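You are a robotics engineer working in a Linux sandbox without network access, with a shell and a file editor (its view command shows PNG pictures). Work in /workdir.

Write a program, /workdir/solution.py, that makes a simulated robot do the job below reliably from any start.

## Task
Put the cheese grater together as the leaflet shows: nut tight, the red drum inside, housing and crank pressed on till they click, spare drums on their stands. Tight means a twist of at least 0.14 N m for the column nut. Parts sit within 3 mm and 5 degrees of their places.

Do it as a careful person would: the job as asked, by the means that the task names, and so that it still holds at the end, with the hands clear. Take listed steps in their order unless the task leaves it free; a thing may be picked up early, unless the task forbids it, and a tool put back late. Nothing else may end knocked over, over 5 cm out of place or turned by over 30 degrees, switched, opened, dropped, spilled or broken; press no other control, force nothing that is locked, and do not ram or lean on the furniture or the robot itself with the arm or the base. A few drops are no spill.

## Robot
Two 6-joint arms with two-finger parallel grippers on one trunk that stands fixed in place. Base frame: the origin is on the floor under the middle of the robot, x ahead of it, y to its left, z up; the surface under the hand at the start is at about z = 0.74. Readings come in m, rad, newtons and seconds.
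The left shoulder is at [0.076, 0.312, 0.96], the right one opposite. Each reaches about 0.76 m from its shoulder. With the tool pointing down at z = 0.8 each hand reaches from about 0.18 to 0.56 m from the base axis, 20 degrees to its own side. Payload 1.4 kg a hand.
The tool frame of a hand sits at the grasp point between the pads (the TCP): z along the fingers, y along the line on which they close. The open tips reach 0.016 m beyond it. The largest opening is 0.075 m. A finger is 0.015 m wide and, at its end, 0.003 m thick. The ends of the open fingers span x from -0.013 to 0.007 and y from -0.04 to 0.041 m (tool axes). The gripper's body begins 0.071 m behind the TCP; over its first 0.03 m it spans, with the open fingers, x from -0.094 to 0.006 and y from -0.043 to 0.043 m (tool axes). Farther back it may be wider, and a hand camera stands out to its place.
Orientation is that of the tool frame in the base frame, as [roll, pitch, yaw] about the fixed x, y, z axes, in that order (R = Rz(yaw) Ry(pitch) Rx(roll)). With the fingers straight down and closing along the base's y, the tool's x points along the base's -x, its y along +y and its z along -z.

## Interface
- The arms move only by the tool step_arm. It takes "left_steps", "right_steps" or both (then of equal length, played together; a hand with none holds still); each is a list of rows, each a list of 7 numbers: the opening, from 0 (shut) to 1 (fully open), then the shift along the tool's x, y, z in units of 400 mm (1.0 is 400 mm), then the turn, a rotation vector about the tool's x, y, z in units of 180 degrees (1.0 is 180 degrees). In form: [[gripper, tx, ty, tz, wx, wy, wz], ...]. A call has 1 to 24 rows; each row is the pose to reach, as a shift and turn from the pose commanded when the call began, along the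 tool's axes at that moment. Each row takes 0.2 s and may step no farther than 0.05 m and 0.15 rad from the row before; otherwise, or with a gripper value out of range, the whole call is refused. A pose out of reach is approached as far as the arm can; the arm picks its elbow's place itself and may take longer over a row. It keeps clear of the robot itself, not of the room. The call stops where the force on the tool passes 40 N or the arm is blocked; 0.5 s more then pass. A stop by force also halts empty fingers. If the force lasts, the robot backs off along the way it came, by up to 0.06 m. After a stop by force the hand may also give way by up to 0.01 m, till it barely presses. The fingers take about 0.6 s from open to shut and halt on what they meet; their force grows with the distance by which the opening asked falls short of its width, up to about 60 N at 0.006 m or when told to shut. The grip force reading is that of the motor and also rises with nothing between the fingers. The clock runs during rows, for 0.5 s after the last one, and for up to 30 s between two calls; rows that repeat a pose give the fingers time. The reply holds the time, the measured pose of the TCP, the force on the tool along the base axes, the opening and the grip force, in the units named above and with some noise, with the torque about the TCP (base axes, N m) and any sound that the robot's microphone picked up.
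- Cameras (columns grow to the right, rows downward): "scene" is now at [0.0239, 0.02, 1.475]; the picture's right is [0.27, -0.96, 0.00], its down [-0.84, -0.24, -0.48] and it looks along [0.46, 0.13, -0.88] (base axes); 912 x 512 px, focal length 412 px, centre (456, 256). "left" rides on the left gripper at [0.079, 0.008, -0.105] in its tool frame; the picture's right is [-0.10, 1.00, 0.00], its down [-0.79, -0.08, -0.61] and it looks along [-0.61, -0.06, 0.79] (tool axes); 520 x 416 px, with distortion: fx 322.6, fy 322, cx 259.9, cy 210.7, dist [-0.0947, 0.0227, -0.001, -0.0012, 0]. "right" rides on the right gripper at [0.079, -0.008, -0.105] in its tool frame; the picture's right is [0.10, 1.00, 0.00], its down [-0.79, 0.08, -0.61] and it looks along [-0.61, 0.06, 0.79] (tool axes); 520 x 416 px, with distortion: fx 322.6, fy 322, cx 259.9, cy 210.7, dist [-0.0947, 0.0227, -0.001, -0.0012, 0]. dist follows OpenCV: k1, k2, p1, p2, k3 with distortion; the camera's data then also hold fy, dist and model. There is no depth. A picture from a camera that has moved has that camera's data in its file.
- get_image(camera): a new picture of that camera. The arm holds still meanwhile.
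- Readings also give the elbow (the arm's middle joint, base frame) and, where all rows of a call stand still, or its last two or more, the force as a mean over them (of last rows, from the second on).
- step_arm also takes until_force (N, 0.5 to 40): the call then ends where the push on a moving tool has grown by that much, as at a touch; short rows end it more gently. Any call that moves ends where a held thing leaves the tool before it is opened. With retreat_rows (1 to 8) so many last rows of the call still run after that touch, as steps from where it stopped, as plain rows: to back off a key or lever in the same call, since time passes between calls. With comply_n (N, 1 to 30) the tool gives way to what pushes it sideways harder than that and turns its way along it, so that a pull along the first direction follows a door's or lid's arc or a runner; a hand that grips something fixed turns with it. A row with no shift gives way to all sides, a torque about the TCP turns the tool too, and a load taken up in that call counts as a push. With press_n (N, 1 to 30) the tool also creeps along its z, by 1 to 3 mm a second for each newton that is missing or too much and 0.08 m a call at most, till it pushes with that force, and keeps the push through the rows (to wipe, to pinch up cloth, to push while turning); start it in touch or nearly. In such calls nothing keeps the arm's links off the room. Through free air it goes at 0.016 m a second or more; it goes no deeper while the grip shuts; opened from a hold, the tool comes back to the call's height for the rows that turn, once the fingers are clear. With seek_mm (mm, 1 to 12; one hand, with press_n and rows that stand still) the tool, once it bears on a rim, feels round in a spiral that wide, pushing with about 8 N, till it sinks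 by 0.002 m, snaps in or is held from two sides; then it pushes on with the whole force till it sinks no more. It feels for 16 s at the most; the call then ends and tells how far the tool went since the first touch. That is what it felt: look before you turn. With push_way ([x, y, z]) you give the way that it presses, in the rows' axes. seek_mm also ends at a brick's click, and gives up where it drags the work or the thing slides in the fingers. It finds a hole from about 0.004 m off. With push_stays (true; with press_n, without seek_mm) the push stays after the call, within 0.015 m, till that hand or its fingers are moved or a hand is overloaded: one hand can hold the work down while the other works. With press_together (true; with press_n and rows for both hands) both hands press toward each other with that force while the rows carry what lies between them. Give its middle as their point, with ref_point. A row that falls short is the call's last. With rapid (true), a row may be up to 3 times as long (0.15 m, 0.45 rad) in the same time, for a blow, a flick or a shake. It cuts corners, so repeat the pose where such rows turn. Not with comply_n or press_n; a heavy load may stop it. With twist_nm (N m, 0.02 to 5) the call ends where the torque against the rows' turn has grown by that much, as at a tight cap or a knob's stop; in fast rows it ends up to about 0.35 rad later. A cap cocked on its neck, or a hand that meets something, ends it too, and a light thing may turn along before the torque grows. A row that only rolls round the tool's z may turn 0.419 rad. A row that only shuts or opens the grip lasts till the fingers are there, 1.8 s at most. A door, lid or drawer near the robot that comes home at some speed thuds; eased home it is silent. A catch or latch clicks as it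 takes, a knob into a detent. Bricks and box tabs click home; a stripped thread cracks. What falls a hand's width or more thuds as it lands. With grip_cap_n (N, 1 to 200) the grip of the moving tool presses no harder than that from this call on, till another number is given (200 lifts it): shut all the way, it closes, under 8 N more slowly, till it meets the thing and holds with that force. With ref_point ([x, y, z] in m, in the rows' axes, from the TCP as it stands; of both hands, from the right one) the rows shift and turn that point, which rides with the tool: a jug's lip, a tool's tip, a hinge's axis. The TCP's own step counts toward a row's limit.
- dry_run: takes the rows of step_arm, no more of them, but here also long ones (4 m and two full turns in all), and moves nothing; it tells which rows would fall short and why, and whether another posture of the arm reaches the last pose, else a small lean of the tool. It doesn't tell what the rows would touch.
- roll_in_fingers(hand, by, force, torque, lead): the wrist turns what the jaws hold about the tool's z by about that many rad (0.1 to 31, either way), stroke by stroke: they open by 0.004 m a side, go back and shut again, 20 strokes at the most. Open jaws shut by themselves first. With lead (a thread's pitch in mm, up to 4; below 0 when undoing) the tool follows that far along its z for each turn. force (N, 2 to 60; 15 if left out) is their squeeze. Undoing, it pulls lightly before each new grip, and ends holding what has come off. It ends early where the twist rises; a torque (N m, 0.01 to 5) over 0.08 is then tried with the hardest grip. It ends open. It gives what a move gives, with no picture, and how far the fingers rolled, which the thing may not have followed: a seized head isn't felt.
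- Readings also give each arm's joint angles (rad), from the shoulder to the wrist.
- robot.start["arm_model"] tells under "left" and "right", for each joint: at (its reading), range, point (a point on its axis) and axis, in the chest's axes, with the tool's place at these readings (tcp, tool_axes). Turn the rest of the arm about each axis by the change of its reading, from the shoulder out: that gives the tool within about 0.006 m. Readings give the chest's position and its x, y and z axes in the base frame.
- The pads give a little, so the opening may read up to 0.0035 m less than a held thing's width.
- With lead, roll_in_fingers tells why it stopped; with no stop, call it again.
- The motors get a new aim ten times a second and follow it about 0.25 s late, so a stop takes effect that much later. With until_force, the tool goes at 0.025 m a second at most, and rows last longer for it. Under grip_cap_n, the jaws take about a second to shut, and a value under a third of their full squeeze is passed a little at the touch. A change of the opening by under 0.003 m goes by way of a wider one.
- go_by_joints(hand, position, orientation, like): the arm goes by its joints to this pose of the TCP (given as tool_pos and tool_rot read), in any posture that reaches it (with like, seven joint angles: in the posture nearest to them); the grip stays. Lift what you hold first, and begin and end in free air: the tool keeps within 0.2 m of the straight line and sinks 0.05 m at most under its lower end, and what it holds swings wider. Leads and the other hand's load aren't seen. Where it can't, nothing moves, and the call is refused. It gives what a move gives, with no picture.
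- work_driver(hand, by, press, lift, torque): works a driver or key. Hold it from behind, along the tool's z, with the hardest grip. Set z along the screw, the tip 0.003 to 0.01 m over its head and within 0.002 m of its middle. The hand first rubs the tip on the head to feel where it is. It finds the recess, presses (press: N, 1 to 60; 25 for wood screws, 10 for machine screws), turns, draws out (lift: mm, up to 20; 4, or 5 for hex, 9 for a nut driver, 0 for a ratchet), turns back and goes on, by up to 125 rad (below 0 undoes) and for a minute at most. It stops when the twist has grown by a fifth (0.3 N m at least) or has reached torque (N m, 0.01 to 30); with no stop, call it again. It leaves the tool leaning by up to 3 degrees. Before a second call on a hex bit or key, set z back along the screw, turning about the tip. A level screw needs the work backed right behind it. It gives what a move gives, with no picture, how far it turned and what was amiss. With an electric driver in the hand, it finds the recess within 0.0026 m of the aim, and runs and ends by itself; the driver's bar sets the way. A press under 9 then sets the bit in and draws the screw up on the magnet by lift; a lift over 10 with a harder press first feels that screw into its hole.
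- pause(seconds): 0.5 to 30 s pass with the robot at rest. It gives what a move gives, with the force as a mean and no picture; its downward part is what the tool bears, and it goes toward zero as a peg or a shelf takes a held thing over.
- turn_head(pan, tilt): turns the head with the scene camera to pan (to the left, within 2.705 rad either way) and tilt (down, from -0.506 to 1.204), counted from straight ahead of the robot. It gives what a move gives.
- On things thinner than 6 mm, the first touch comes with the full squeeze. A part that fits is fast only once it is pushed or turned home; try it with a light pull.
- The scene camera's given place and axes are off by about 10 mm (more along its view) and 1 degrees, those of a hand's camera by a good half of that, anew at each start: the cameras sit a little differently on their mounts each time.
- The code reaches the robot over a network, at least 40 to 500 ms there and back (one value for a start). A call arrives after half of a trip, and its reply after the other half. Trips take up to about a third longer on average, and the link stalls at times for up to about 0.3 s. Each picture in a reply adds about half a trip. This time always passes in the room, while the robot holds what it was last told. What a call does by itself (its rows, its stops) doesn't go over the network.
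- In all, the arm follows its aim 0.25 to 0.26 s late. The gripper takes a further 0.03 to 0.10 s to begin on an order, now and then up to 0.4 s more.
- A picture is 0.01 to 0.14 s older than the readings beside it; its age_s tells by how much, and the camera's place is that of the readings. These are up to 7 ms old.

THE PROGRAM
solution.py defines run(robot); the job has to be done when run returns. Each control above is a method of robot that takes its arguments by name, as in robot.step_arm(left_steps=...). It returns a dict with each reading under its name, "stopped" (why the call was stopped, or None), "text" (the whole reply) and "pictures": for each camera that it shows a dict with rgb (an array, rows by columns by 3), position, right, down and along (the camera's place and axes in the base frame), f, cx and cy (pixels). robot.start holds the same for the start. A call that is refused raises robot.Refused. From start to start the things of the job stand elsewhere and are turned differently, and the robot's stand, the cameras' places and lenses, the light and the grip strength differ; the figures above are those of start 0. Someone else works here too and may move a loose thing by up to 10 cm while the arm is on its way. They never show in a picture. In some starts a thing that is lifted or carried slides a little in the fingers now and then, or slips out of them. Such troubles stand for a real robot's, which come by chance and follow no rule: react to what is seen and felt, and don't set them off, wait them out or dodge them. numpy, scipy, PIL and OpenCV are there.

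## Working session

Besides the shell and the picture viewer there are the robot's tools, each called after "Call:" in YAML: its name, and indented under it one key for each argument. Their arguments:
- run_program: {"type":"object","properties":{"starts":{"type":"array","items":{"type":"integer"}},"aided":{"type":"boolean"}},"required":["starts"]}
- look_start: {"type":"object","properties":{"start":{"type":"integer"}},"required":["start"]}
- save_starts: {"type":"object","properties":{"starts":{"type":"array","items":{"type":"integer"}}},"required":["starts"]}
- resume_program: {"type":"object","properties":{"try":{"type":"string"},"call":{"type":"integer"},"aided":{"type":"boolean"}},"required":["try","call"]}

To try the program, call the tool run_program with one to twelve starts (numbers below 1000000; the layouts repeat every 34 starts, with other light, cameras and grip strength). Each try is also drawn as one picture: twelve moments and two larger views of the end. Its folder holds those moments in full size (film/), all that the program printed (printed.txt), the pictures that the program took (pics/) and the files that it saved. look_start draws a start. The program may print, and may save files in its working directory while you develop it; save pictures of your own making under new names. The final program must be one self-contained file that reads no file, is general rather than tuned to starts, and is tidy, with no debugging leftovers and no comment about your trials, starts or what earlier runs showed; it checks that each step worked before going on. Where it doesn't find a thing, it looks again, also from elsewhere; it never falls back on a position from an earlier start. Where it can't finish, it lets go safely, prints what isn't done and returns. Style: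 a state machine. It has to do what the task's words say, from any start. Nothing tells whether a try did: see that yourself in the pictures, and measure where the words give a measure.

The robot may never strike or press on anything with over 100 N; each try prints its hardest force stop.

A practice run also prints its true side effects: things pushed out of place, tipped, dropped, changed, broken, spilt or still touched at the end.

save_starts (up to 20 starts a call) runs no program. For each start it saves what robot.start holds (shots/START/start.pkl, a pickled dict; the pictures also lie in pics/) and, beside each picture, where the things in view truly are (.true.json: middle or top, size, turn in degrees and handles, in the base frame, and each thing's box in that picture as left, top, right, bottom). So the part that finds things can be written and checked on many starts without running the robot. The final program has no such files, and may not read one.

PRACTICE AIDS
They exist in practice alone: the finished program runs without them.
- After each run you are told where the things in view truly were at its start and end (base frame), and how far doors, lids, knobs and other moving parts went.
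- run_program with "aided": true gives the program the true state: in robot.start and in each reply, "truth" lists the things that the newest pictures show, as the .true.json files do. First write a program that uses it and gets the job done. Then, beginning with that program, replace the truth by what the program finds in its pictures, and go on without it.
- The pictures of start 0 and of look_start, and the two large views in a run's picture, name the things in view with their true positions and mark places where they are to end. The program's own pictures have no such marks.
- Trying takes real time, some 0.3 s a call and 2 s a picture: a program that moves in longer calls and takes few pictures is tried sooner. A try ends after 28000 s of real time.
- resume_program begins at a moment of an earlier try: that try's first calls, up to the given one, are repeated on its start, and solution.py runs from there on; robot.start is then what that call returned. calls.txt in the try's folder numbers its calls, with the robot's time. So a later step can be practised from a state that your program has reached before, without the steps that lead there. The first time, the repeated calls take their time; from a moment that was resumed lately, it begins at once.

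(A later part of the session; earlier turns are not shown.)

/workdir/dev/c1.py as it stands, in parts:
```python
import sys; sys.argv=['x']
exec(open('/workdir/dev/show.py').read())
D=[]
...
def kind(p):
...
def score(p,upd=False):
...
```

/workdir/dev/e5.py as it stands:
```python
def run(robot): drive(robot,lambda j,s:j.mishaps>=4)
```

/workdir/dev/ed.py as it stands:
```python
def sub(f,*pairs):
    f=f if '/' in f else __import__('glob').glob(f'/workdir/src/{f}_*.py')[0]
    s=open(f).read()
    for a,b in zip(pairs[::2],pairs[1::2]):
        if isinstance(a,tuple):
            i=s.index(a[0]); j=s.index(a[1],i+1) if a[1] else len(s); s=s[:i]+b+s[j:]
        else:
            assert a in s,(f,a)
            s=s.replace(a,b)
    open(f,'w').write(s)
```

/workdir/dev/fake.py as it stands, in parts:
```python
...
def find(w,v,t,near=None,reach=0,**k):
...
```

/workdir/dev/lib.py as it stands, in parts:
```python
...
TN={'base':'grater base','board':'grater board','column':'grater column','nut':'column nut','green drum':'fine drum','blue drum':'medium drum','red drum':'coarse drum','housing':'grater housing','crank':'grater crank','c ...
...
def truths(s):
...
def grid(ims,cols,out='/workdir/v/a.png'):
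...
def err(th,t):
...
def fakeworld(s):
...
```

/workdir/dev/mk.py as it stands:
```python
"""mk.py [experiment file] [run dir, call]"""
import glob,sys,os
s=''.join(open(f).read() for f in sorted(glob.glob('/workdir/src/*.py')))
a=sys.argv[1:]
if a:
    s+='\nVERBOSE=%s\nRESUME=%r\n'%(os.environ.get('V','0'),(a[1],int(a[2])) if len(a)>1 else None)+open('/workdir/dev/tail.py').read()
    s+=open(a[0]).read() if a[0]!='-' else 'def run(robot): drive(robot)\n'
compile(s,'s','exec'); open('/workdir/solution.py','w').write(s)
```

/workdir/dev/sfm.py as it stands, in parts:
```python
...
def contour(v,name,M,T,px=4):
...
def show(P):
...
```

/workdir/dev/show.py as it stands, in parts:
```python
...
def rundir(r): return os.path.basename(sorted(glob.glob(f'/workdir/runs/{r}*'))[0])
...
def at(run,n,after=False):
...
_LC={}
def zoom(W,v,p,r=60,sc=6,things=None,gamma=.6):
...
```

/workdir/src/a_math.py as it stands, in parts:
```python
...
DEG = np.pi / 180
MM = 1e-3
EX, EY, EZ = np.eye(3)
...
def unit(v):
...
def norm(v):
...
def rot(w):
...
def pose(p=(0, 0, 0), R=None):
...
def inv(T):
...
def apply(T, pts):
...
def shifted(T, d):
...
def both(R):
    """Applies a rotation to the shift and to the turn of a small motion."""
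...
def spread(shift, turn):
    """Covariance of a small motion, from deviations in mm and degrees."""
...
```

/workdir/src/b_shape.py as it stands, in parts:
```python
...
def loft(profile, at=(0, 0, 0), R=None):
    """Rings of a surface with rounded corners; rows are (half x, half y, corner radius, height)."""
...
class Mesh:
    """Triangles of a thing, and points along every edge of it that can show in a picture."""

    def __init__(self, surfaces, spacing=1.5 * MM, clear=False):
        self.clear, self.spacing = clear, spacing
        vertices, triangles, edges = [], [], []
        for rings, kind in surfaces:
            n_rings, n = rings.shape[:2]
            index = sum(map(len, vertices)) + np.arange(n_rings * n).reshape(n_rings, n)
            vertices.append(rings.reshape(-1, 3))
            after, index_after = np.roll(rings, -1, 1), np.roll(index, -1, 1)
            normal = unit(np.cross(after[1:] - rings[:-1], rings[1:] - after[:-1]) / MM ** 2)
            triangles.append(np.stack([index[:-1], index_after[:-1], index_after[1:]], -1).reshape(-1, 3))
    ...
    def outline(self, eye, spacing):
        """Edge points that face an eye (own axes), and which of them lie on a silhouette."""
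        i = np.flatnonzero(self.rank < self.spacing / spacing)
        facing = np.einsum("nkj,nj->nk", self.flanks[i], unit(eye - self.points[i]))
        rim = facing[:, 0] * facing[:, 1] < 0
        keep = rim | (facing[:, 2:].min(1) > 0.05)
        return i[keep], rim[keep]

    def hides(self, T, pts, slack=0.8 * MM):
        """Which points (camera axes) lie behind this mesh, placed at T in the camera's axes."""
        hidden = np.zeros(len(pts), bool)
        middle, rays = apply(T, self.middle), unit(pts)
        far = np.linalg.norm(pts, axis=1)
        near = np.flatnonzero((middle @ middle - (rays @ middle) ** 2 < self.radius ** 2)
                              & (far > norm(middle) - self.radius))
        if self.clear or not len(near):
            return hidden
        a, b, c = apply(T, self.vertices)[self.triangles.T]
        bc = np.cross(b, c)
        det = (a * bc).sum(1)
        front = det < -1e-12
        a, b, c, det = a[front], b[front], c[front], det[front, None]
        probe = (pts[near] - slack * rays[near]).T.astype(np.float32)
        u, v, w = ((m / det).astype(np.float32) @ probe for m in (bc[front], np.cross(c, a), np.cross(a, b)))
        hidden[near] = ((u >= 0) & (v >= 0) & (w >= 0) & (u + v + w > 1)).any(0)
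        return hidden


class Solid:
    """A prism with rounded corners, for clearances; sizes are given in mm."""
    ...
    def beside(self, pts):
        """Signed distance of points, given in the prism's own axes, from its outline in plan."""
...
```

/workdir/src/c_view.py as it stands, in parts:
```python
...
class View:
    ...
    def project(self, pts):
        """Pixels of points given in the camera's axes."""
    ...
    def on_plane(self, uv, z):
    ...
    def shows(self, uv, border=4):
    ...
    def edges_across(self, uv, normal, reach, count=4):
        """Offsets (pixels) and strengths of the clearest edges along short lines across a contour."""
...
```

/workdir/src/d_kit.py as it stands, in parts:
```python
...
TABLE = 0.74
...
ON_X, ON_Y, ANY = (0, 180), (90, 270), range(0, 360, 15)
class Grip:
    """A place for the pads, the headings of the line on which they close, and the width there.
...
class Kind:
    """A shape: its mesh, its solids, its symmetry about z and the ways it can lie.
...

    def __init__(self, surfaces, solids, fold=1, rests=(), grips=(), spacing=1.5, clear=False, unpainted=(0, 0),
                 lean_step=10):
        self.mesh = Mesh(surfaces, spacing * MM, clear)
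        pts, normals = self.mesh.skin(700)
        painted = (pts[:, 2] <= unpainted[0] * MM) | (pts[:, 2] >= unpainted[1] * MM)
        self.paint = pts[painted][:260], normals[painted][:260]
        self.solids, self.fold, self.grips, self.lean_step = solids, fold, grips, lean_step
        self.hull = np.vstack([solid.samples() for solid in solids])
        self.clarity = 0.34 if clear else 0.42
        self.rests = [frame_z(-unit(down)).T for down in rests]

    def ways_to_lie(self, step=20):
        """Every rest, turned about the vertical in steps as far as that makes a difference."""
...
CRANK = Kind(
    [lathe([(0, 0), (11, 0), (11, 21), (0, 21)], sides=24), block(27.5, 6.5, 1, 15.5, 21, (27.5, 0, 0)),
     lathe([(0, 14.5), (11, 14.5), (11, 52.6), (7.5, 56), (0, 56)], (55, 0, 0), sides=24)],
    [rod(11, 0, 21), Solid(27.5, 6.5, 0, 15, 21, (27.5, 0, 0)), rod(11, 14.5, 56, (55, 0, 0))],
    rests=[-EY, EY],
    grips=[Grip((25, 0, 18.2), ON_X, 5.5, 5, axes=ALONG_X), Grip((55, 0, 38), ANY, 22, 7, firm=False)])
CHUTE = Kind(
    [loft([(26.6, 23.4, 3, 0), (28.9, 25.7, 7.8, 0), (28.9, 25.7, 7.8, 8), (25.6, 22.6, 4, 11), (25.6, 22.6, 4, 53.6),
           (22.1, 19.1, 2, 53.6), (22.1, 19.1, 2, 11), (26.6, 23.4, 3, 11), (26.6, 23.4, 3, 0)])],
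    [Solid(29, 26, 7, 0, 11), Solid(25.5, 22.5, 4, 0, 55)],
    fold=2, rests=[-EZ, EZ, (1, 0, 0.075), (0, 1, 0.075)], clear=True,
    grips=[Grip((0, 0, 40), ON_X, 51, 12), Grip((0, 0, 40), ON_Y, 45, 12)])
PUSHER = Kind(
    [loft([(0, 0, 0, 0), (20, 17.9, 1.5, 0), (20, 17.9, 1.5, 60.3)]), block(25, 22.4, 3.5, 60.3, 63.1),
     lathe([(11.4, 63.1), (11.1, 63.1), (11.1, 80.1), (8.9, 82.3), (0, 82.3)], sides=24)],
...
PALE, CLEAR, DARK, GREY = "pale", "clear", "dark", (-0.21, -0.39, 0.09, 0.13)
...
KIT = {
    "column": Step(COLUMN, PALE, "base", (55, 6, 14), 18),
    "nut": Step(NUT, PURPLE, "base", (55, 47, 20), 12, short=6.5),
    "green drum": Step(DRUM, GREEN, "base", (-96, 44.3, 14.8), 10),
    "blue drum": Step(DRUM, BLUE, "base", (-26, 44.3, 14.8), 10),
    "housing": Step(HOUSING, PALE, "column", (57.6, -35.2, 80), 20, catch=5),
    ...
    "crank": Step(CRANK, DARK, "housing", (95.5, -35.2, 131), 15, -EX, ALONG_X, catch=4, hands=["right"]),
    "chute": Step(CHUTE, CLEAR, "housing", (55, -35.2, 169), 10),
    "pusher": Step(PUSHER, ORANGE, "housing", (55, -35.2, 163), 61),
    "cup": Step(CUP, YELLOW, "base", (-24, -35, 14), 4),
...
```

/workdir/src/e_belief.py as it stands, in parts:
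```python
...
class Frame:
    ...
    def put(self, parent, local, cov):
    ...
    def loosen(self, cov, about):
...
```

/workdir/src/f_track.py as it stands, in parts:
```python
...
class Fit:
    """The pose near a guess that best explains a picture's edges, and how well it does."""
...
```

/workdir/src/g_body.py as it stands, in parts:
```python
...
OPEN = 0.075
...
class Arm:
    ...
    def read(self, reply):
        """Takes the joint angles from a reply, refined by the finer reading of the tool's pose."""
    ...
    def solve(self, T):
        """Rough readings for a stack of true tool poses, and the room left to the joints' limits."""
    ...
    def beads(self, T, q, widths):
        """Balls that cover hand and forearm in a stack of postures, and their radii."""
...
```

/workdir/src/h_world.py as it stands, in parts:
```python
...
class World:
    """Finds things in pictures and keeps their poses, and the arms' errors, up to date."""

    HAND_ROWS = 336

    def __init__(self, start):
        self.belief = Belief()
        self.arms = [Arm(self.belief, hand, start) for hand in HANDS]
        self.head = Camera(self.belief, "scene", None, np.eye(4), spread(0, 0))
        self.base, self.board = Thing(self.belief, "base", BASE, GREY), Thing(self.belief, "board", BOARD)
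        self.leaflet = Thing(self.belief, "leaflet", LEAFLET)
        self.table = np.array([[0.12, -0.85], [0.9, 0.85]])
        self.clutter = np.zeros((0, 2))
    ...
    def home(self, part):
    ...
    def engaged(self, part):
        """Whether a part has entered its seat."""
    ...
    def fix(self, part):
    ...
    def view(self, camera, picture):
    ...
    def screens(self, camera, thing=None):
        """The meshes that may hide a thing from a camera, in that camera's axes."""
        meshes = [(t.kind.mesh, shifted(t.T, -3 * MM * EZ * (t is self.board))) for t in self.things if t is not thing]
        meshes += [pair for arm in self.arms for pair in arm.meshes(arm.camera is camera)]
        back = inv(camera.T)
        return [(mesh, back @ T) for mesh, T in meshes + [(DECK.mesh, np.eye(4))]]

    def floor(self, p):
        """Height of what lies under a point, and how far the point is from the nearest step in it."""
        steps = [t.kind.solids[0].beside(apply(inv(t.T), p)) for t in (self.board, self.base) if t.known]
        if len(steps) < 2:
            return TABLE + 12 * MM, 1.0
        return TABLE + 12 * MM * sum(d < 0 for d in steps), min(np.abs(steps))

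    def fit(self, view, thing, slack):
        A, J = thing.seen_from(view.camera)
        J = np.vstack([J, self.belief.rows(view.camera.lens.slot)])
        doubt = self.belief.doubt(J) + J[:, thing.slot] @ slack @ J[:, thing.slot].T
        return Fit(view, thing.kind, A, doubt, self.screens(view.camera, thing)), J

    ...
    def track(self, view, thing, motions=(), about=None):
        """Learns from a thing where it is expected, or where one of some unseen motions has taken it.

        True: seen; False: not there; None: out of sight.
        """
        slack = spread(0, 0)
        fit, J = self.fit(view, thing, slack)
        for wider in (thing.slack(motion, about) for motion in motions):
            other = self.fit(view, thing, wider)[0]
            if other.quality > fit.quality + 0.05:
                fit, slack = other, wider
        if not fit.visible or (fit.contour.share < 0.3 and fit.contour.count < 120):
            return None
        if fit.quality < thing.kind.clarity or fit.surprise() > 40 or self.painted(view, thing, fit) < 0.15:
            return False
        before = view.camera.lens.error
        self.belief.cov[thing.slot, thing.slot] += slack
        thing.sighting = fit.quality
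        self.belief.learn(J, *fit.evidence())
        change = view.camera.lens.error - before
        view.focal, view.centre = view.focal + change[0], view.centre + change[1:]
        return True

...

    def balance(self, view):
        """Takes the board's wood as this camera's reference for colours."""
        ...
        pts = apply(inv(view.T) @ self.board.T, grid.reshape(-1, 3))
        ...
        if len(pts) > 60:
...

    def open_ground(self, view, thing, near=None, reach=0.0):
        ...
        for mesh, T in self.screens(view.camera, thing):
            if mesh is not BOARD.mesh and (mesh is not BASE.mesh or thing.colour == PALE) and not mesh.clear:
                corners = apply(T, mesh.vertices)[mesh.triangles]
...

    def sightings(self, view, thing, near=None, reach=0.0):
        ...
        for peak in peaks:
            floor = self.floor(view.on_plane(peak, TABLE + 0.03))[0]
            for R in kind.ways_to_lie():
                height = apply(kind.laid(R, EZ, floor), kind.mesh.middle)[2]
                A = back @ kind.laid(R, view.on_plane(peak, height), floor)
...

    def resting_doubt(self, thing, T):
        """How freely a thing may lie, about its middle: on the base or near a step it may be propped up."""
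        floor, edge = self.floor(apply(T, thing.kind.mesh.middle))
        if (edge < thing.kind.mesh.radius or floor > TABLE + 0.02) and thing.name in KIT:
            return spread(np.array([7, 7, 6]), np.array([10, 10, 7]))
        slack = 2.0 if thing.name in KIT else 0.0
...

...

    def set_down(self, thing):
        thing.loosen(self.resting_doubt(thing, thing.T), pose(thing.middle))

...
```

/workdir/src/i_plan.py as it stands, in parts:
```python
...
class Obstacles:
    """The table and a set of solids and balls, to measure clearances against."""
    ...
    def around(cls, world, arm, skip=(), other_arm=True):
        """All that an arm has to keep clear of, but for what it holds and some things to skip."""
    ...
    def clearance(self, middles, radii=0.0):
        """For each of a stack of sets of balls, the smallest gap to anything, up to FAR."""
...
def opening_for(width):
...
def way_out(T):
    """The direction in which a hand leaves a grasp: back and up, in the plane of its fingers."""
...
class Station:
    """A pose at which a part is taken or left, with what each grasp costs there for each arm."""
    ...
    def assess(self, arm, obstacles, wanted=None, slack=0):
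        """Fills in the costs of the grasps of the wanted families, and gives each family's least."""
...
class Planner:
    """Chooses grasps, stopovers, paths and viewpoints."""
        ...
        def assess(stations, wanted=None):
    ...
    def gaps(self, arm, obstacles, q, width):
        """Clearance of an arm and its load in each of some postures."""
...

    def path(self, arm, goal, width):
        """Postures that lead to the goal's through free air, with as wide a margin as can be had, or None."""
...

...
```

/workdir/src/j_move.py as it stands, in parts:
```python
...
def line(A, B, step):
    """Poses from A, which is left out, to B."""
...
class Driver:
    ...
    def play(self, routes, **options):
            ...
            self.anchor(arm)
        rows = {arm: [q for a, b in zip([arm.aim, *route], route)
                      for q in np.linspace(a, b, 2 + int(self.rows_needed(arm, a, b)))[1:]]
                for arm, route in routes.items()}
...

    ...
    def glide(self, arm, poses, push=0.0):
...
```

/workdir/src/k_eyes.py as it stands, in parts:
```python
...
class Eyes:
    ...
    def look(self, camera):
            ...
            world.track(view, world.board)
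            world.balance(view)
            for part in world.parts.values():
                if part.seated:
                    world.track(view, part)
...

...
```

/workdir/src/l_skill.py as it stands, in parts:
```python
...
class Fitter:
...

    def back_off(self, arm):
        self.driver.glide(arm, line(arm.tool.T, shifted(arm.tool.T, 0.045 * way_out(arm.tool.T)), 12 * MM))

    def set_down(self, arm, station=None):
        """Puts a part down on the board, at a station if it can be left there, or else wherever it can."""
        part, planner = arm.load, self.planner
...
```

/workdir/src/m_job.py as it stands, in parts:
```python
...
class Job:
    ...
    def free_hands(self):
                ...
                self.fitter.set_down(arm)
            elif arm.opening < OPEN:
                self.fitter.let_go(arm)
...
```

```bash
cd /workdir; cat > /tmp/c2.py <<'E'
__name__='x'
exec(open('/workdir/dev/c1.py').read())
p=np.array([25.4, 22.3, 4.0, 28.7, 25.9, 7.8, 25.2, 22.2, 4.5, 21.7, 18.7, 1.3, 54.1, 11.0, 10.0])
for _ in range(3): q=score(p,True)
k=kind(p); m=k.mesh; ring=np.array(m.ends)//20
import collections; S=collections.defaultdict(list); ims=[]
for v,A,s in D:
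    eye=inv(A)[:3,3]; fac=np.einsum("nkj,nj->nk", m.flanks, unit(eye - m.points))
    pts=apply(A,m.points); uv=v.project(pts); ok=v.shows(uv)
    for sc,B in s: ok[ok]=~sc.hides(B,pts[ok])
    al=unit(v.project(pts+1e-4*m.tangents@A[:3,:3].T)-uv); o,st=v.edges_across(uv,al[:,::-1]*[1,-1],4); g=(st*np.exp(-.5*o**2)).max(1)
    ty=np.where(fac[:,0]*fac[:,1]<0,'sil',np.where(fac[:,2:].min(1)>.05,'front',np.where(fac[:,2:].max(1)<-.05,'back','none')))
    for i in np.flatnonzero(ok): S[(ring[0,i],ring[1,i],ty[i])].append(g[i])
    im=cv2.resize(v.rgb[...,::-1],None,fx=2.4,fy=2.4,interpolation=cv2.INTER_CUBIC); im=(255*(im/255.)**.8).astype(np.uint8)
    for i in np.flatnonzero(ok&((ty=='sil')|(ty=='front'))&(m.rank<1)): cv2.circle(im,tuple(np.round(((uv[i]+.5)*2.4-.5)*16).astype(int)),12,(255,255,0) if g[i]>.4 else (0,0,255),-1,cv2.LINE_AA,4)
    im=cv2.copyMakeBorder(im,200,200,200,200,0); c=(np.clip(uv.mean(0),0,v.size)*2.4).astype(int); ims.append(im[c[1]:c[1]+400,c[0]:c[0]+400])
for kk in sorted(S):
    if len(S[kk])>40 and kk[2]!='none': print(*kk,len(S[kk]),'%.2f'%np.mean(S[kk]),end=' | ')
grid([ims[i] for i in (0,1,2,6,7,8)],3)
E
python3 /tmp/c2.py
```

```text
0 0 back 463 0.23 | 0 0 sil 511 0.40 | 1 1 back 633 0.34 | 1 1 sil 623 0.77 | 1 2 sil 158 0.77 | 2 2 back 922 0.31 | 2 2 front 556 0.14 | 2 2 sil 60 0.71 | 2 3 sil 711 0.86 | 3 3 front 542 0.59 | 3 3 sil 856 0.83 | 4 4 front 738 0.40 | 4 4 sil 487 0.60 | 4 5 back 144 0.14 | 4 5 front 459 0.34 | 4 5 sil 690 0.63 | 5 5 back 470 0.52 | 5 5 sil 775 0.61 | 6 6 back 544 0.73 | 6 6 sil 887 0.52 | 6 7 front 79 0.16 | 6 7 sil 167 0.52 | 
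```

View /workdir/v/a.png

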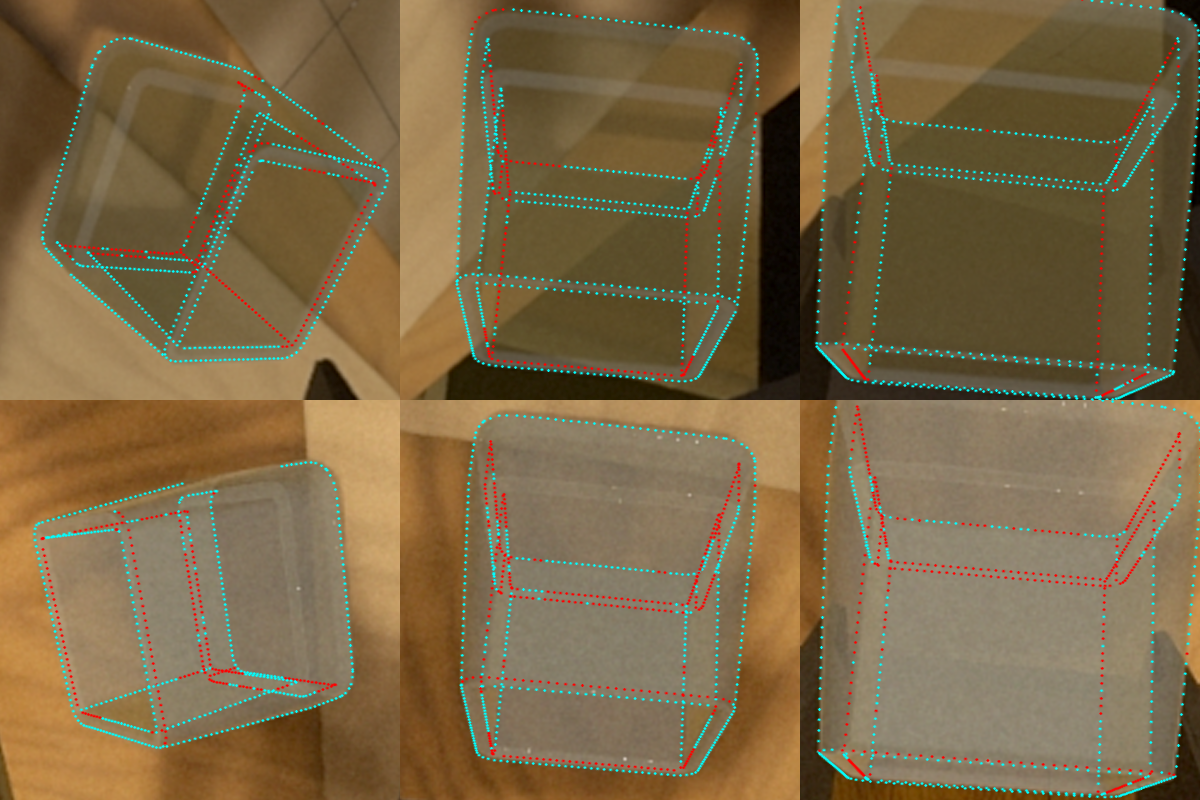

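```bash
cd /workdir; cat > /tmp/l.py <<'E'
exec(open('/workdir/dev/lib.py').read())
for s in range(34):
    T=truths(s); b=T['grater board']['centre']; o=[]
    for n,t in TN.items():
        e=T.get(t)
        if e and n not in('red drum','crank','base','board') and (e['tilt']>1 or e['foot_top_z'][0]<.75): o.append('%s t%d z%d (%d,%d)'%(n[:5],e['tilt'],e['foot_top_z'][0]*1e3-740,(e['centre'][0]-b[0])*1e3,(e['centre'][1]-b[1])*1e3))
    if o: print(s,'%.2f'%b[0],'; '.join(o))
E
python3 /tmp/l.py; cat dev/t9.py | head -50
```

```text
0 0.50 blue  t14 z-3 (-183,442); cup t85 z-9 (-64,484)
1 0.40 blue  t93 z-10 (-108,525)
5 0.40 cup t85 z-15 (57,491)
6 0.45 nut t0 z0 (-182,133); housi t73 z-14 (-37,-530); cup t0 z0 (-22,456)
9 0.55 green t93 z-10 (-136,519)
11 0.50 blue  t13 z-3 (-85,466)
13 0.50 pushe t86 z-5 (-124,499)
14 0.40 green t93 z-16 (-107,540)
15 0.40 blue  t93 z-10 (-19,537); chute t12 z-1 (-97,-457)
17 0.45 cup t18 z-5 (-94,453)
18 0.50 nut t0 z0 (-184,189); cup t0 z0 (0,456)
19 0.40 housi t90 z0 (199,-210)
21 0.40 chute t15 z-1 (-110,-450)
22 0.40 cup t20 z-4 (-185,282)
23 0.35 chute t18 z-1 (-104,-443)
24 0.50 pushe t86 z-5 (4,512); cup t0 z0 (-128,462)
25 0.45 chute t19 z-1 (-76,-442)
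27 0.50 cup t20 z-6 (-185,180)
28 0.45 nut t0 z0 (-188,-186); pushe t0 z0 (2,466); cup t0 z0 (-102,459)
29 0.50 blue  t0 z0 (27,465)
30 0.40 chute t18 z0 (-110,-450); pushe t86 z-5 (27,509)
31 0.40 blue  t93 z-10 (-77,534); pushe t86 z-5 (119,489)
33 0.40 chute t16 z-1 (-104,-452)
exec(open('dev/sfm.py').read())
F=dict(xf0=3,xb0=-9,yo0=2,z1=-10,xf1=6,xb1=-25,yi1=0.5,yo1=10,z2=-50,xf2=11,xb2=-52,yi2=1.5,yo2=25,z3=-62,xf3=12,yi3=3,yo3=25,z0=16,yi0=0)
def fing(p,s):
    R=[]
    for z,xf,xb,yi,yo in [(p['z3'],p['xf3'],-85,p['yi3'],p['yo3']),(p['z2'],p['xf2'],p['xb2'],p['yi2'],p['yo2']),(p['z1'],p['xf1'],p['xb1'],p['yi1'],p['yo1']),(p['z0'],p['xf0'],p['xb0'],p['yi0'],p['yo0']),(p['z0'],-3,-3,1,1)]:
        R.append(np.array([(xf,s*yi,z),(xf,s*yo,z),(xb,s*yo,z),(xb,s*yi,z)])[::s])
    return np.array(R)*MM,'sharp'
V=[]
for s in range(40):
    d=pickle.load(open(f'shots/{s}/start.pkl','rb'))
    for h in HANDS:
        v=View(d['pictures'][h]); v.T=MOUNT[h].copy(); v.cam=h; V.append(v)
        if sys.argv[1]=='1': v.focal=np.array([320.,320]); v.centre=np.array([259.5,207.5])
v=V[9]
for nm,a,b in [('tipf',(518,52),(1044,96)),('tipb',(531,110),(1018,155)),('k1',(422,162),(1128,214)),('k2',(140,400),(1410,508)),('in',(326,450),(1213,507))]:
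    C=nudged(np.eye(4),np.array([4.35,0,0.1,13,-1.4,0])*1e-3)@v.T
    o=[C[:3,3]*[1,-1,1],C[:3,3]]; r=[unit(C[:3,:3]@v.rays(np.array(a)/3+[-.33,159.67]))*[1,-1,1],unit(C[:3,:3]@v.rays(np.array(b)/3+[-.33,159.67]))]
    A=[np.eye(3)-np.outer(x,x) for x in r]; print(nm,np.linalg.solve(sum(A),A[0]@o[0]+A[1]@o[1])*1e3-[0,37.5,0])
def cont(v,M):
    out=[]
    for s in (1,-1):
        m=M[s]; A=inv(v.T)@pose([0,s*.0375,0]); i,rim=m.outline(inv(A)[:3,3],.001); i=i[rim]
        p=apply(A,m.points[i]); uv=v.project(p); k=v.shows(uv)&(uv[:,1]<335); i,p,uv=i[k],p[k],uv[k]
        t=unit(v.project(p+1e-4*m.tangents[i]@A[:3,:3].T)-uv); sh=m.share[i][:,:,None]
        out.append((p,uv,t[:,::-1]*[1,-1],dV[s][m.ends[0][i]]*(1-sh)+dV[s][m.ends[1][i]]*sh))
    return [np.concatenate(x) for x in zip(*out)]
for it,sig in enumerate([0,8,8,6,6,4,4,3,3,2,2,2,1.5,1.5,1,1,1]):
    M={s:Mesh([fing(F,s)],spacing=MM) for s in(1,-1)}
    dV={s:np.stack([(fing({**F,k:F[k]+.01},s)[0].reshape(-1,3)-M[s].vertices)/.01 for k in F],-1) for s in M}
    n=len(F); N=n+6*len(V); H=np.zeros((N,N)); b=np.zeros(N); q=[]
    for k,v in enumerate(V):
        p,uv,nr,dX=cont(v,M)
        if sig==0:
            sh=square(26,2); d=sh[v.match(uv,nr,sh,3).argmax()]; v.maps={}; v.T=v.T@pose([-d[0]/320*.11,-d[1]/320*.11,0]); continue
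        r,w=assign(v,uv,nr,sig); g=pixgrad(v,p,nr); W=apply(v.T,p)
        J=np.hstack([np.einsum('ni,nik->nk',g,dX),-g,-np.cross(W-v.T[:3,3],g)]); ix=np.r_[0:n,n+6*k:n+6*k+6]; ww=w/sig**2/2
        H[np.ix_(ix,ix)]+=J.T@(J*ww[:,None]); b[ix]+=J.T@(ww*r); ix=ix[n:]; pr=1/np.array([.003]*3+[.007]*3)**2
        H[ix,ix]+=pr; b[ix]+=pr*gap(v.T,MOUNT[v.cam]); q.append((w.mean(),np.sqrt(np.average(r*r,weights=w))))
    if sig==0: continue
    H[range(n),range(n)]+=0.2; d=np.linalg.solve(H,b)
    for k,x in zip(list(F),d): F[k]+=x
    for k,v in enumerate(V): v.T=nudged(v.T,d[n+6*k:n+6*k+6])
print(np.percentile(q,[0,10,50,100],axis=0)); print(' '.join('%s=%.1f'%kv for kv in F.items()))
E=np.array([gap(MOUNT[v.cam],v.T) for v in V])*([1e3]*3+[1/DEG]*3); print(E[::2].mean(0),E[1::2].mean(0),E.std(0),abs(E).max(0),E[8:10])
ims=[]
for k in np.argsort(np.array(q)[:,0])[[0,1,40]]:
    v=V[k]; im=(255*(v.rgb[...,::-1]/255.)**.6).astype(np.uint8)
    for u in cont(v,M)[1]: im[int(round(u[1])),int(round(u[0]))]=(255,255,0)
    ims.append(im[140:])
grid(ims,3,'v/a.png')
```

```bash
cd /workdir; cat > /tmp/e.py <<'E'
exec(open('/workdir/dev/ed.py').read())
sub('b','''spacing=1.5 * MM, clear=False):
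        self.clear, self.spacing = clear, spacing''','''spacing=1.5 * MM):
        self.spacing = spacing''','if self.clear or not len(near):','if not len(near):')
sub('d',''' spacing=1.5, clear=False, unpainted=(0, 0),
                 lean_step=10):
        self.mesh = Mesh(surfaces, spacing * MM, clear)''',''' spacing=1.5, unpainted=(0, 0), lean_step=10):
        self.mesh = Mesh(surfaces, spacing * MM)''','''        self.clarity = 0.34 if clear else 0.42
''','',
('CHUTE = Kind(','PUSHER = Kind('),'''CHUTE = Kind(
    [loft([(25.4, 22.3, 4, 0), (28.7, 25.9, 7.8, 0), (28.7, 25.9, 7.8, 10)]),
     loft([(28.7, 25.9, 7.8, 10), (25.2, 22.2, 4.5, 54.1), (21.7, 18.7, 1.3, 54.1), (21.7, 18.7, 1.3, 11),
           (25.4, 22.3, 4, 11), (25.4, 22.3, 4, 0), (26, 23, 4, 0)])],
    [Solid(29, 26, 7, 0, 25), Solid(27, 24, 5, 0, 55)],
    fold=2, rests=[-EZ, EZ, (1, 0, 0.075), (0, 1, 0.075)],
    grips=[Grip((0, 0, 38), ON_X, 55, 12), Grip((0, 0, 38), ON_Y, 49, 12)])
''','(55, -35.2, 169)','(55, -35.2, 165.5)','(55, -35.2, 163)','(55, -35.2, 160)')
sub('h','''for t in self.things if t is not thing]
        meshes +=''','''for t in self.things
                  if t is not thing and t.colour != CLEAR]
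        meshes +=''',' and not mesh.clear:',':','thing.kind.clarity','self.CLARITY','    HAND_ROWS = 336\n','    HAND_ROWS, CLARITY = 336, 0.42\n',
('    def floor(','    def fit('),'''    def floor(self, pts):
        """Height of what lies under some points."""
        layers = [t.kind.solids[0].beside(apply(inv(t.T), pts)) < 0 for t in (self.board, self.base)]
        return TABLE + 12 * MM * np.sum(layers, 0)

    def ground(self, thing, p):
        """How the ground may bear a thing near a point: pairs of a tilt and the height of its lowest point."""
        if thing.name not in KIT:
            return [(np.eye(3), TABLE + 12 * MM * (thing is self.base))]
        ring = np.array([rot(EZ * k * np.pi / 12) @ EX for k in range(24)])
        heights = self.floor(p + thing.kind.mesh.radius * ring)
        downhill = (heights.mean() - heights) @ ring
        propped = (rot(16 * DEG * np.cross(EZ, unit(downhill))), heights.min())
        return [(np.eye(3), self.floor(p))] + [propped] * (norm(downhill) > MM)

''',
'''            floor = self.floor(view.on_plane(peak, TABLE + 0.03))[0]
            for R in kind.ways_to_lie():
''','''            for (tilt, floor), R in product(self.ground(thing, view.on_plane(peak, TABLE + 0.03)), kind.ways_to_lie()):
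                R = tilt @ R
''',
'''        floor, edge = self.floor(apply(T, thing.kind.mesh.middle))
        if (edge < thing.kind.mesh.radius or floor > TABLE + 0.02) and thing.name in KIT:
''','''        ground = self.ground(thing, apply(T, thing.kind.mesh.middle))
        if len(ground) > 1 or ground[0][1] > TABLE + 0.02:
''')
E
python3 /tmp/e.py; grep -n "clear\b\|clarity\|\.floor(" src/*.py | grep -v "clear =\|clear >\|clear,\|clear of\|clear an\|clear view"; cat dev/t10.py dev/t11.py
```

```text
src/d_kit.py:129:PALE, CLEAR, DARK, GREY = "pale", "clear", "dark", (-0.21, -0.39, 0.09, 0.13)
src/h_world.py:117:        heights = self.floor(p + thing.kind.mesh.radius * ring)
src/h_world.py:120:        return [(np.eye(3), self.floor(p))] + [propped] * (norm(downhill) > MM)
for f in 'a_math b_shape c_view d_kit e_belief f_track g_body'.split(): exec(open(f'src/{f}.py').read())
import pickle,sys,time
np.set_printoptions(precision=2,suppress=True,linewidth=200)
def Z(x,y,z,a): return pose([x,y,z],rot(EZ*a*DEG))
OBJ={'base':(BASE,Z(.402,.112,.752,-90)),'board':(BOARD,Z(.347,.112,.74,-90)),'column':(COLUMN,Z(.381,-.299,.752,125)),'housing':(HOUSING,Z(.483,-.091,.752,88)),
 'green':(DRUM,Z(.46,.311,.752,0)),'blue':(DRUM,Z(.47,.49,.752,0)),'red':(DRUM,pose([.257,.332+.0495,.784],rot(EX*np.pi/2))),'chute':(CHUTE,Z(.333,-.196,.752,164)),
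 'pusher':(PUSHER,Z(.286,.485,.752,-80)),'cup':(CUP,Z(.37,.398,.752,0)),'nut':(NUT,Z(.278,.103,.752,0)),'crank':(CRANK,pose([.249-.0275,-.116+.028,.763],rot(EX*np.pi/2)))}
d0=pickle.load(open(f'shots/4/start.pkl','rb'))
B=Belief(); rng=np.random.default_rng(1)
tool={h:Tool(B,Chain(d0['arm_model'][h],[0,0,0.96]),np.zeros(6)) for h in HANDS}; cam={h:Camera(B,h,tool[h],MOUNTS[h],spread(4.5,0.5)) for h in HANDS}
th={}
for n,(k,T) in OBJ.items():
    c=spread(0,0) if n=='base' else spread(np.array([3,3,0]),np.array([0,0,.3])) if n=='board' else spread(np.array([4,4,3]),np.array([2,2,3]))
    th[n]=Frame(B,None,nudged(T,rng.normal(size=6)*np.sqrt(c.diagonal())),c); th[n].kind=k
Q={n:[] for n in th}; t0=time.time(); N=0
for run in ['005','006']:
  for e in pickle.load(open(f'runs/{run}_start4/log.pkl','rb')):
    if e[0]=='pic' and e[1]!='scene':
        h=e[1]; v=View(e[3]); v.size=np.array([520,338]); f0,c0=v.focal,v.centre; N+=1
        tool[h].follow(np.array(e[5][h+'_joint angles'])[Chain.USED]); o=''
        for n,t in th.items():
            v.focal=f0+cam[h].lens[0]; v.centre=c0+cam[h].lens[1:]; C=inv(cam[h].T)
            scr=[(x.kind.mesh,C@x.T) for m,x in th.items() if x is not t and m!='board']+[(DECK.mesh,C)]+[(FINGER,inv(cam[h].local)@np.diag([1,s,1,1])@pose([0,.0375,0])) for s in(1,-1)]
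            A,J=t.seen_from(cam[h]); J=np.vstack([J,B.rows(cam[h].slot)[6:]])
            F=Fit(v,t.kind,A,B.doubt(J),scr)
            if not F.visible or F.contour.share<(0.12 if n=='board' else 0.3): continue
            s=F.surprise(); ok=F.quality>0.35 and s<40
            W=Fit(v,t.kind,C@shifted(t.T,[.02,.025,0]),spread(4,3),scr) if N%3==0 else None
            Q[n].append((F.quality,s,W.quality if W else np.nan)); 
            if not ok: o+=f' {n} q{F.quality:.2f} s{s:.0f} sh{F.contour.share:.2f} d{norm(A[:3,3]):.2f}'
            if ok: B.learn(J,*F.evidence())
        if o: print(N,h,o)
print((time.time()-t0)/N)
for n in th:
    q=np.array(Q[n]); print(n,len(q),np.percentile(q[:,0],[5,50,95]),np.percentile(q[:,1],[50,90]),np.nanpercentile(q[:,2],[50,90]),gap(OBJ[n][1],th[n].T)*([1e3]*3+[1/DEG]*3))
for h in HANDS: print(gap(MOUNTS[h],cam[h].local)*1e3,cam[h].lens,np.sqrt(B.cov.diagonal()[cam[h].slot][6:]))
exec(open('dev/lib.py').read())
ims=[]
for s in (8,9,30):
    e=[e for e in pickle.load(open(f'runs/009_start{s}/log.pkl','rb')) if e[0]=='pic'][0]; d=pickle.load(open(f'shots/{s}/start.pkl','rb')); T=truths(s)
    W=World(d); [a.read(e[5]) for a in W.arms]; W.aim_head(e[3]); v=W.view(W.head,e[3]); t0=time.time()
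    print(s,W.find_base(v),err(W.base,T['grater base']),W.leaflet.known,W.leaflet.T[:3,3],W.table.ravel(),time.time()-t0)
    for n,t in sorted(W.parts.items(),key=lambda a:a[1].colour==PALE):
        t0=time.time(); ok=W.find(v,t); print('  ',n,ok,'%.2f'%t.score,np.round(err(t,T[TN[n]])),'%.1f'%(time.time()-t0))
    ims.append(draw(W,v,1.8)[50:650,100:1400])
grid(ims,1)
```

```bash
cd /workdir; cat > /tmp/e.py <<'E'
exec(open('/workdir/dev/ed.py').read())
sub('h','TABLE + 12 * MM * (thing is self.base)','TABLE + 14 * MM * (thing is self.base)')
E
python3 /tmp/e.py; cat > dev/c3.py <<'E'
"""c3.py run name n n n: find near the truth"""
import sys; A_=sys.argv[1:]; sys.argv=['x']
exec(open('/workdir/dev/show.py').read())
ims=[]
for n in map(int,A_[2:]):
    W,v,tr=at(A_[0],n,True); c=W.parts[A_[1]]; e=tr.get(TN[c.name])
    if not e: print(n,'no truth'); continue
    off=W.board.middle-tr['grater board']['centre'] if 'grater board' in tr else off
    c.known=False; c.put(None,c.T,spread(0,0)); t0=time.time()
    ok=W.find(v,c,e['centre']+off+[.008,-.008,0]) if v.camera is not W.head else W.find(v,c)
    print(n,v.camera.name,ok,'%.2f q%.2f'%(c.score,getattr(c,'sighting',0)),err(c,e)-np.r_[off*1e3,0,0],'%.1fs'%(time.time()-t0))
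    ims.append(zoom(W,v,c.middle,*((90,2) if v.camera is not W.head else (30,6)),[c],.8))
grid(ims,min(4,len(ims)))
E
python3 dev/c3.py 024_start55 chute 5 257 263 265 271 273 275;  python3 dev/c3.py 024_start44 chute 5 261 263; python3 dev/c3.py 024_start64 chute 5 262 264; python3 dev/c3.py 024_start55 chute 5 257 263 265 271 273 275 >/dev/null
```

```text
Traceback (most recent call last):
  File "/workdir/dev/c3.py", line 8, in <module>
    off=W.board.middle-tr['grater board']['centre'] if 'grater board' in tr else off
                                                                                 ^^^
NameError: name 'off' is not defined
Traceback (most recent call last):
  File "/workdir/dev/c3.py", line 8, in <module>
    off=W.board.middle-tr['grater board']['centre'] if 'grater board' in tr else off
                                                                                 ^^^
NameError: name 'off' is not defined
Traceback (most recent call last):
  File "/workdir/dev/c3.py", line 8, in <module>
    off=W.board.middle-tr['grater board']['centre'] if 'grater board' in tr else off
                                                                                 ^^^
NameError: name 'off' is not defined
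Traceback (most recent call last):
  File "/workdir/dev/c3.py", line 8, in <module>
    off=W.board.middle-tr['grater board']['centre'] if 'grater board' in tr else off
                                                                                 ^^^
NameError: name 'off' is not defined
```

View /workdir/v/a.png

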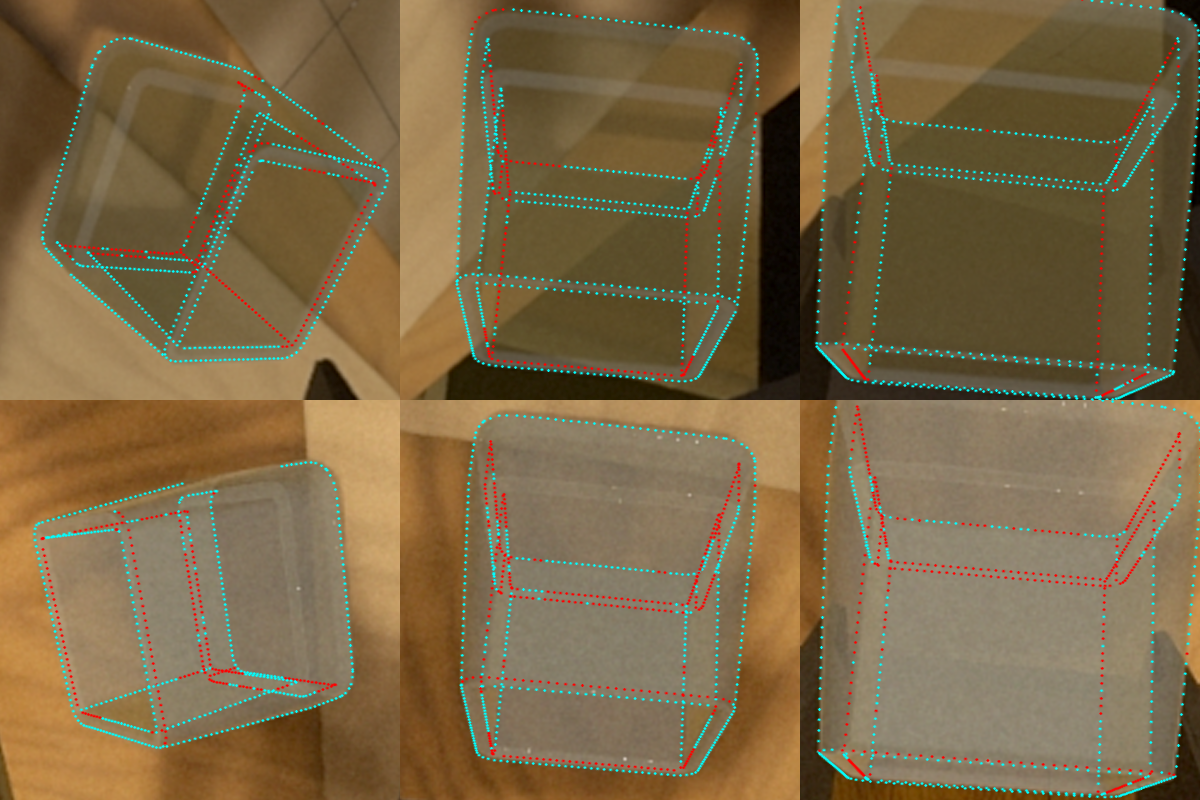

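```bash
cd /workdir; cat >> dev/show.py <<'E'
def offset(run,n,W):
    L=_LC[rundir(run)]
    for k in sorted(L,key=lambda k:abs(k-n)):
        tr=L[k][3].get('truth') or []; tr=tr['things'] if isinstance(tr,dict) else tr
        for t in tr:
            if t['name']=='grater base' and L[k][0]=='get_image': return apply(W.base.T,[0,0,.016])-t['centre']
E
sed -i "s/^    off=.*/    off=offset(A_[0],n,W)/" dev/c3.py;  python3 dev/c3.py 024_start44 chute 5 261 263; python3 dev/c3.py 024_start64 chute 5 262 264; python3 dev/c3.py 024_start55 chute 5 257 263 265 271 273 275
```

```text
5 scene True 1.11 q0.70 [1.4 1.3 2.5 0.4 0.8] 2.8s
261 right True 1.02 q0.60 [-1.7  2.4  1.5  1.1  0.1] 3.5s
263 right True 1.01 q0.68 [-1.2  3.2  2.2  1.1  0.2] 4.5s
5 scene True 1.29 q0.75 [-0.4  0.3  2.  -0.9  2.4] 2.0s
262 right True 1.17 q0.68 [ 0.1 -2.   1.3  1.4  0.4] 4.4s
264 right True 1.14 q0.68 [ 0.2 -2.1  2.2  0.6 -0.4] 5.9s
5 scene True 1.17 q0.67 [ -0.6 -17.  -17.1  -8.   77.1] 2.8s
257 right True 1.21 q0.65 [-1.7  1.3  1.1 -1.3 -0.5] 5.6s
263 scene True 1.13 q0.65 [  5.7 -15.2 -13.9  -6.8  78.3] 2.6s
265 right True 1.14 q0.60 [-1.4  0.5  2.  -0.9 -0.2] 5.8s
271 scene True 1.05 q0.48 [-2.6  2.5  4.3 93.1 -8.3] 3.1s
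273 right True 1.21 q0.66 [-1.   1.5  2.1 -1.  -0. ] 4.2s
275 right True 1.23 q0.68 [-1.4  0.7  2.2 -1.8 -0.2] 6.7s
```

```bash
cd /workdir; cat > /tmp/e.py <<'E'
exec(open('/workdir/dev/ed.py').read())
sub('h','''    def balance(''','''    def follow_crank(self, view):
        """Once on its shaft, the crank swings down by its own weight; this finds how far it has got."""
        crank = self.parts["crank"]
        fall = np.arctan2(-crank.T[2, 1], -crank.T[2, 0])
        if abs(fall) < 10 * DEG or not self.engaged(crank) or any(arm.load is crank for arm in self.arms):
            return
        A, screens = inv(view.T) @ crank.T, self.screens(view.camera, crank)
        doubt = both(A) @ spread(1.5, np.array([1, 1, 5])) @ both(A).T
        rolls = [pose(R=rot(EZ * roll)) for roll in np.sign(fall) * np.arange(0, abs(fall) + 0.4, 0.2)]
        fits = [Fit(view, CRANK, A @ roll, doubt, screens) for roll in rolls]
        crank.local = crank.local @ rolls[np.argmax([max(fit.quality - 0.35, 0) * fit.contour.count for fit in fits])]
        crank.loosen(spread(0, 5 * EZ), crank.T)

    def balance(''')
sub('k','''            world.balance(view)
''','''            world.balance(view)
            world.follow_crank(view)
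''')
sub('l',('    def back_off(','    def set_down('),'''    def back_off(self, arm):
        poses = line(arm.tool.T, shifted(arm.tool.T, 0.045 * way_out(arm.tool.T)), 12 * MM)
        self.driver.glide(arm, poses[:max(1, np.cumprod(arm.solve(np.array(poses))[1] > 0).sum())])

''')
sub('j','''        rows = {arm: [q for a, b in zip([arm.aim, *route], route)
''','''        routes = {arm: np.clip(route, arm.chain.low + 0.003, arm.chain.high - 0.003) for arm, route in routes.items()}
        rows = {arm: [q for a, b in zip([arm.aim, *route], route)
''')
sub('i','''    def path(self''','''    def hemmed_in(self, arm):
        return self.gaps(arm, Obstacles.around(self.world, arm), arm.q[None], arm.width)[0] < 8 * MM

    def path(self''')
sub('m','elif arm.opening < OPEN:','elif arm.load is not None or arm.opening == 0 or self.planner.hemmed_in(arm):')
E
python3 /tmp/e.py; cat dev/t12.py; cat > /tmp/p.py <<'E'
exec(open('/workdir/dev/lib.py').read())
W=fakeworld(19); P=Planner(W)
for n in list(KIT)[:4]: p=W.parts[n]; p.local=W.home(p); W.fix(p)
h=W.parts['housing']; print(h.T,W.leaflet.T[:3,3],truths(19)['grater housing'],truths(19).get('grater leaflet'))
for arm in W.arms:
    s=Station(h,h.T); g=s.grasps; T=h.T@g.G; q,room=arm.solve(T); print(arm.hand,len(T),(room>0).sum(),(room>.06).sum())
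    ob=Obstacles.around(W,arm,[h],other_arm=False)
    for i in np.flatnonzero(room>0):
        print(i,g.widths[i],'tilt %.0f'%(np.arccos(-T[i,2,2])/DEG),'room %.2f'%room[i],ob.clearance(*arm.beads(T[i:i+1],q[i:i+1],opening_for(g.widths[i:i+1])))*1e3)
    print(np.isfinite(s.assess(arm,ob)).sum())
E
python3 /tmp/p.py
```

```text
exec(open('dev/lib.py').read())
for s in eval(sys.argv[1]):
    W=fakeworld(s); P=Planner(W); o=''; t0=time.time()
        o+=' |'+n[:3]
        for k in range(4):
            if not p.known: break
            t=P.transfer(p)
            if t is None: o+=' FAIL'; break
            tl=lambda T: np.arccos(-T[2,2])/DEG
            a=t.arm; i=t.target.best(a,t.family)
            o+=' %s%.0f>%.0f(%.1f)'%(a.hand[0],tl(p.T@t.grasp),tl(t.target.T@t.target.grasps.G[i]),t.cost)
            p.put(None,t.target.T,spread(0,0))
            if t.target.seat: break
        p.put(None,W.base.T@KIT[n].seat,spread(0,0)); p.known=True
    print(s,o,'%.0fs'%(time.time()-t0),flush=True)
[[ 0.    0.87 -0.5   0.62]
 [ 0.   -0.5  -0.87 -0.26]
 [-1.    0.    0.    0.78]
 [ 0.    0.    0.    1.  ]] [ 0.59 -0.09  0.74] {'name': 'grater housing', 'centre': [0.597, -0.298, 0.777], 'size': [0.074, 0.061, 0.098], 'yaw': -30.0, 'tilt': 90, 'foot_top_z': [0.74, 0.814], 'box': [168, 223, 235, 270]} None
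left 137 0 0
0
right 137 38 35
1 0.044 tilt 90 room 0.09 [-78.8]
3 0.044 tilt 80 room 0.19 [-55.91]
4 0.044 tilt 70 room 0.15 [-26.52]
5 0.044 tilt 70 room 0.36 [-31.01]
6 0.044 tilt 60 room 0.23 [-25.38]
7 0.044 tilt 60 room 0.49 [-16.85]
8 0.044 tilt 50 room 0.25 [-23.94]
9 0.044 tilt 50 room 0.45 [-3.15]
10 0.044 tilt 40 room 0.24 [-7.68]
11 0.044 tilt 40 room 0.40 [-4.95]
12 0.044 tilt 30 room 0.22 [-4.6]
13 0.044 tilt 30 room 0.34 [-4.41]
14 0.044 tilt 20 room 0.19 [-5.64]
15 0.044 tilt 10 room 0.15 [-4.94]
16 0.044 tilt 0 room 0.10 [-4.09]
17 0.044 tilt 90 room 0.09 [-78.8]
33 0.05 tilt 90 room 0.02 [-26.06]
34 0.05 tilt 90 room 0.06 [-40.22]
47 0.05 tilt 90 room 0.06 [-40.22]
48 0.05 tilt 90 room 0.02 [-26.06]
49 0.05 tilt 90 room 0.23 [-26.06]
51 0.05 tilt 90 room 0.11 [-26.06]
62 0.061 tilt 90 room 0.17 [-79.]
64 0.061 tilt 80 room 0.25 [-56.28]
66 0.061 tilt 70 room 0.39 [-31.54]
67 0.061 tilt 60 room 0.09 [-21.35]
68 0.061 tilt 60 room 0.48 [-17.52]
69 0.061 tilt 50 room 0.14 [-19.87]
70 0.061 tilt 50 room 0.43 [-5.68]
71 0.061 tilt 40 room 0.15 [-7.89]
72 0.061 tilt 40 room 0.37 [-5.27]
73 0.061 tilt 30 room 0.14 [-6.5]
74 0.061 tilt 30 room 0.28 [-6.05]
75 0.061 tilt 20 room 0.12 [-7.25]
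76 0.061 tilt 20 room 0.17 [-12.89]
77 0.061 tilt 10 room 0.08 [-6.66]
79 0.061 tilt 0 room 0.04 [-5.09]
99 0.061 tilt 90 room 0.17 [-79.]
0
```

View /workdir/shots/19/pics/000_scene.png

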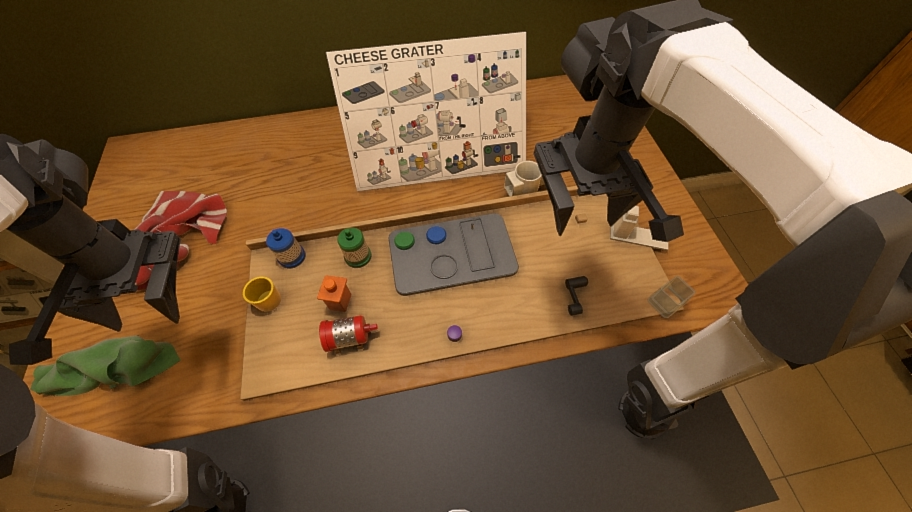

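```bash
cd /workdir; python3 dev/mk.py -; OMP_NUM_THREADS=1 timeout 300 python3 dev/fake.py '[5,15]' | cut -c1-300; python3 dev/mk.py dev/e5.py
```

```text
5 t=560 calls 291 cpu 24 [] ['PRINT The grater is assembled.']
15 t=536 calls 285 cpu 23 [] ['PRINT The grater is assembled.']
```

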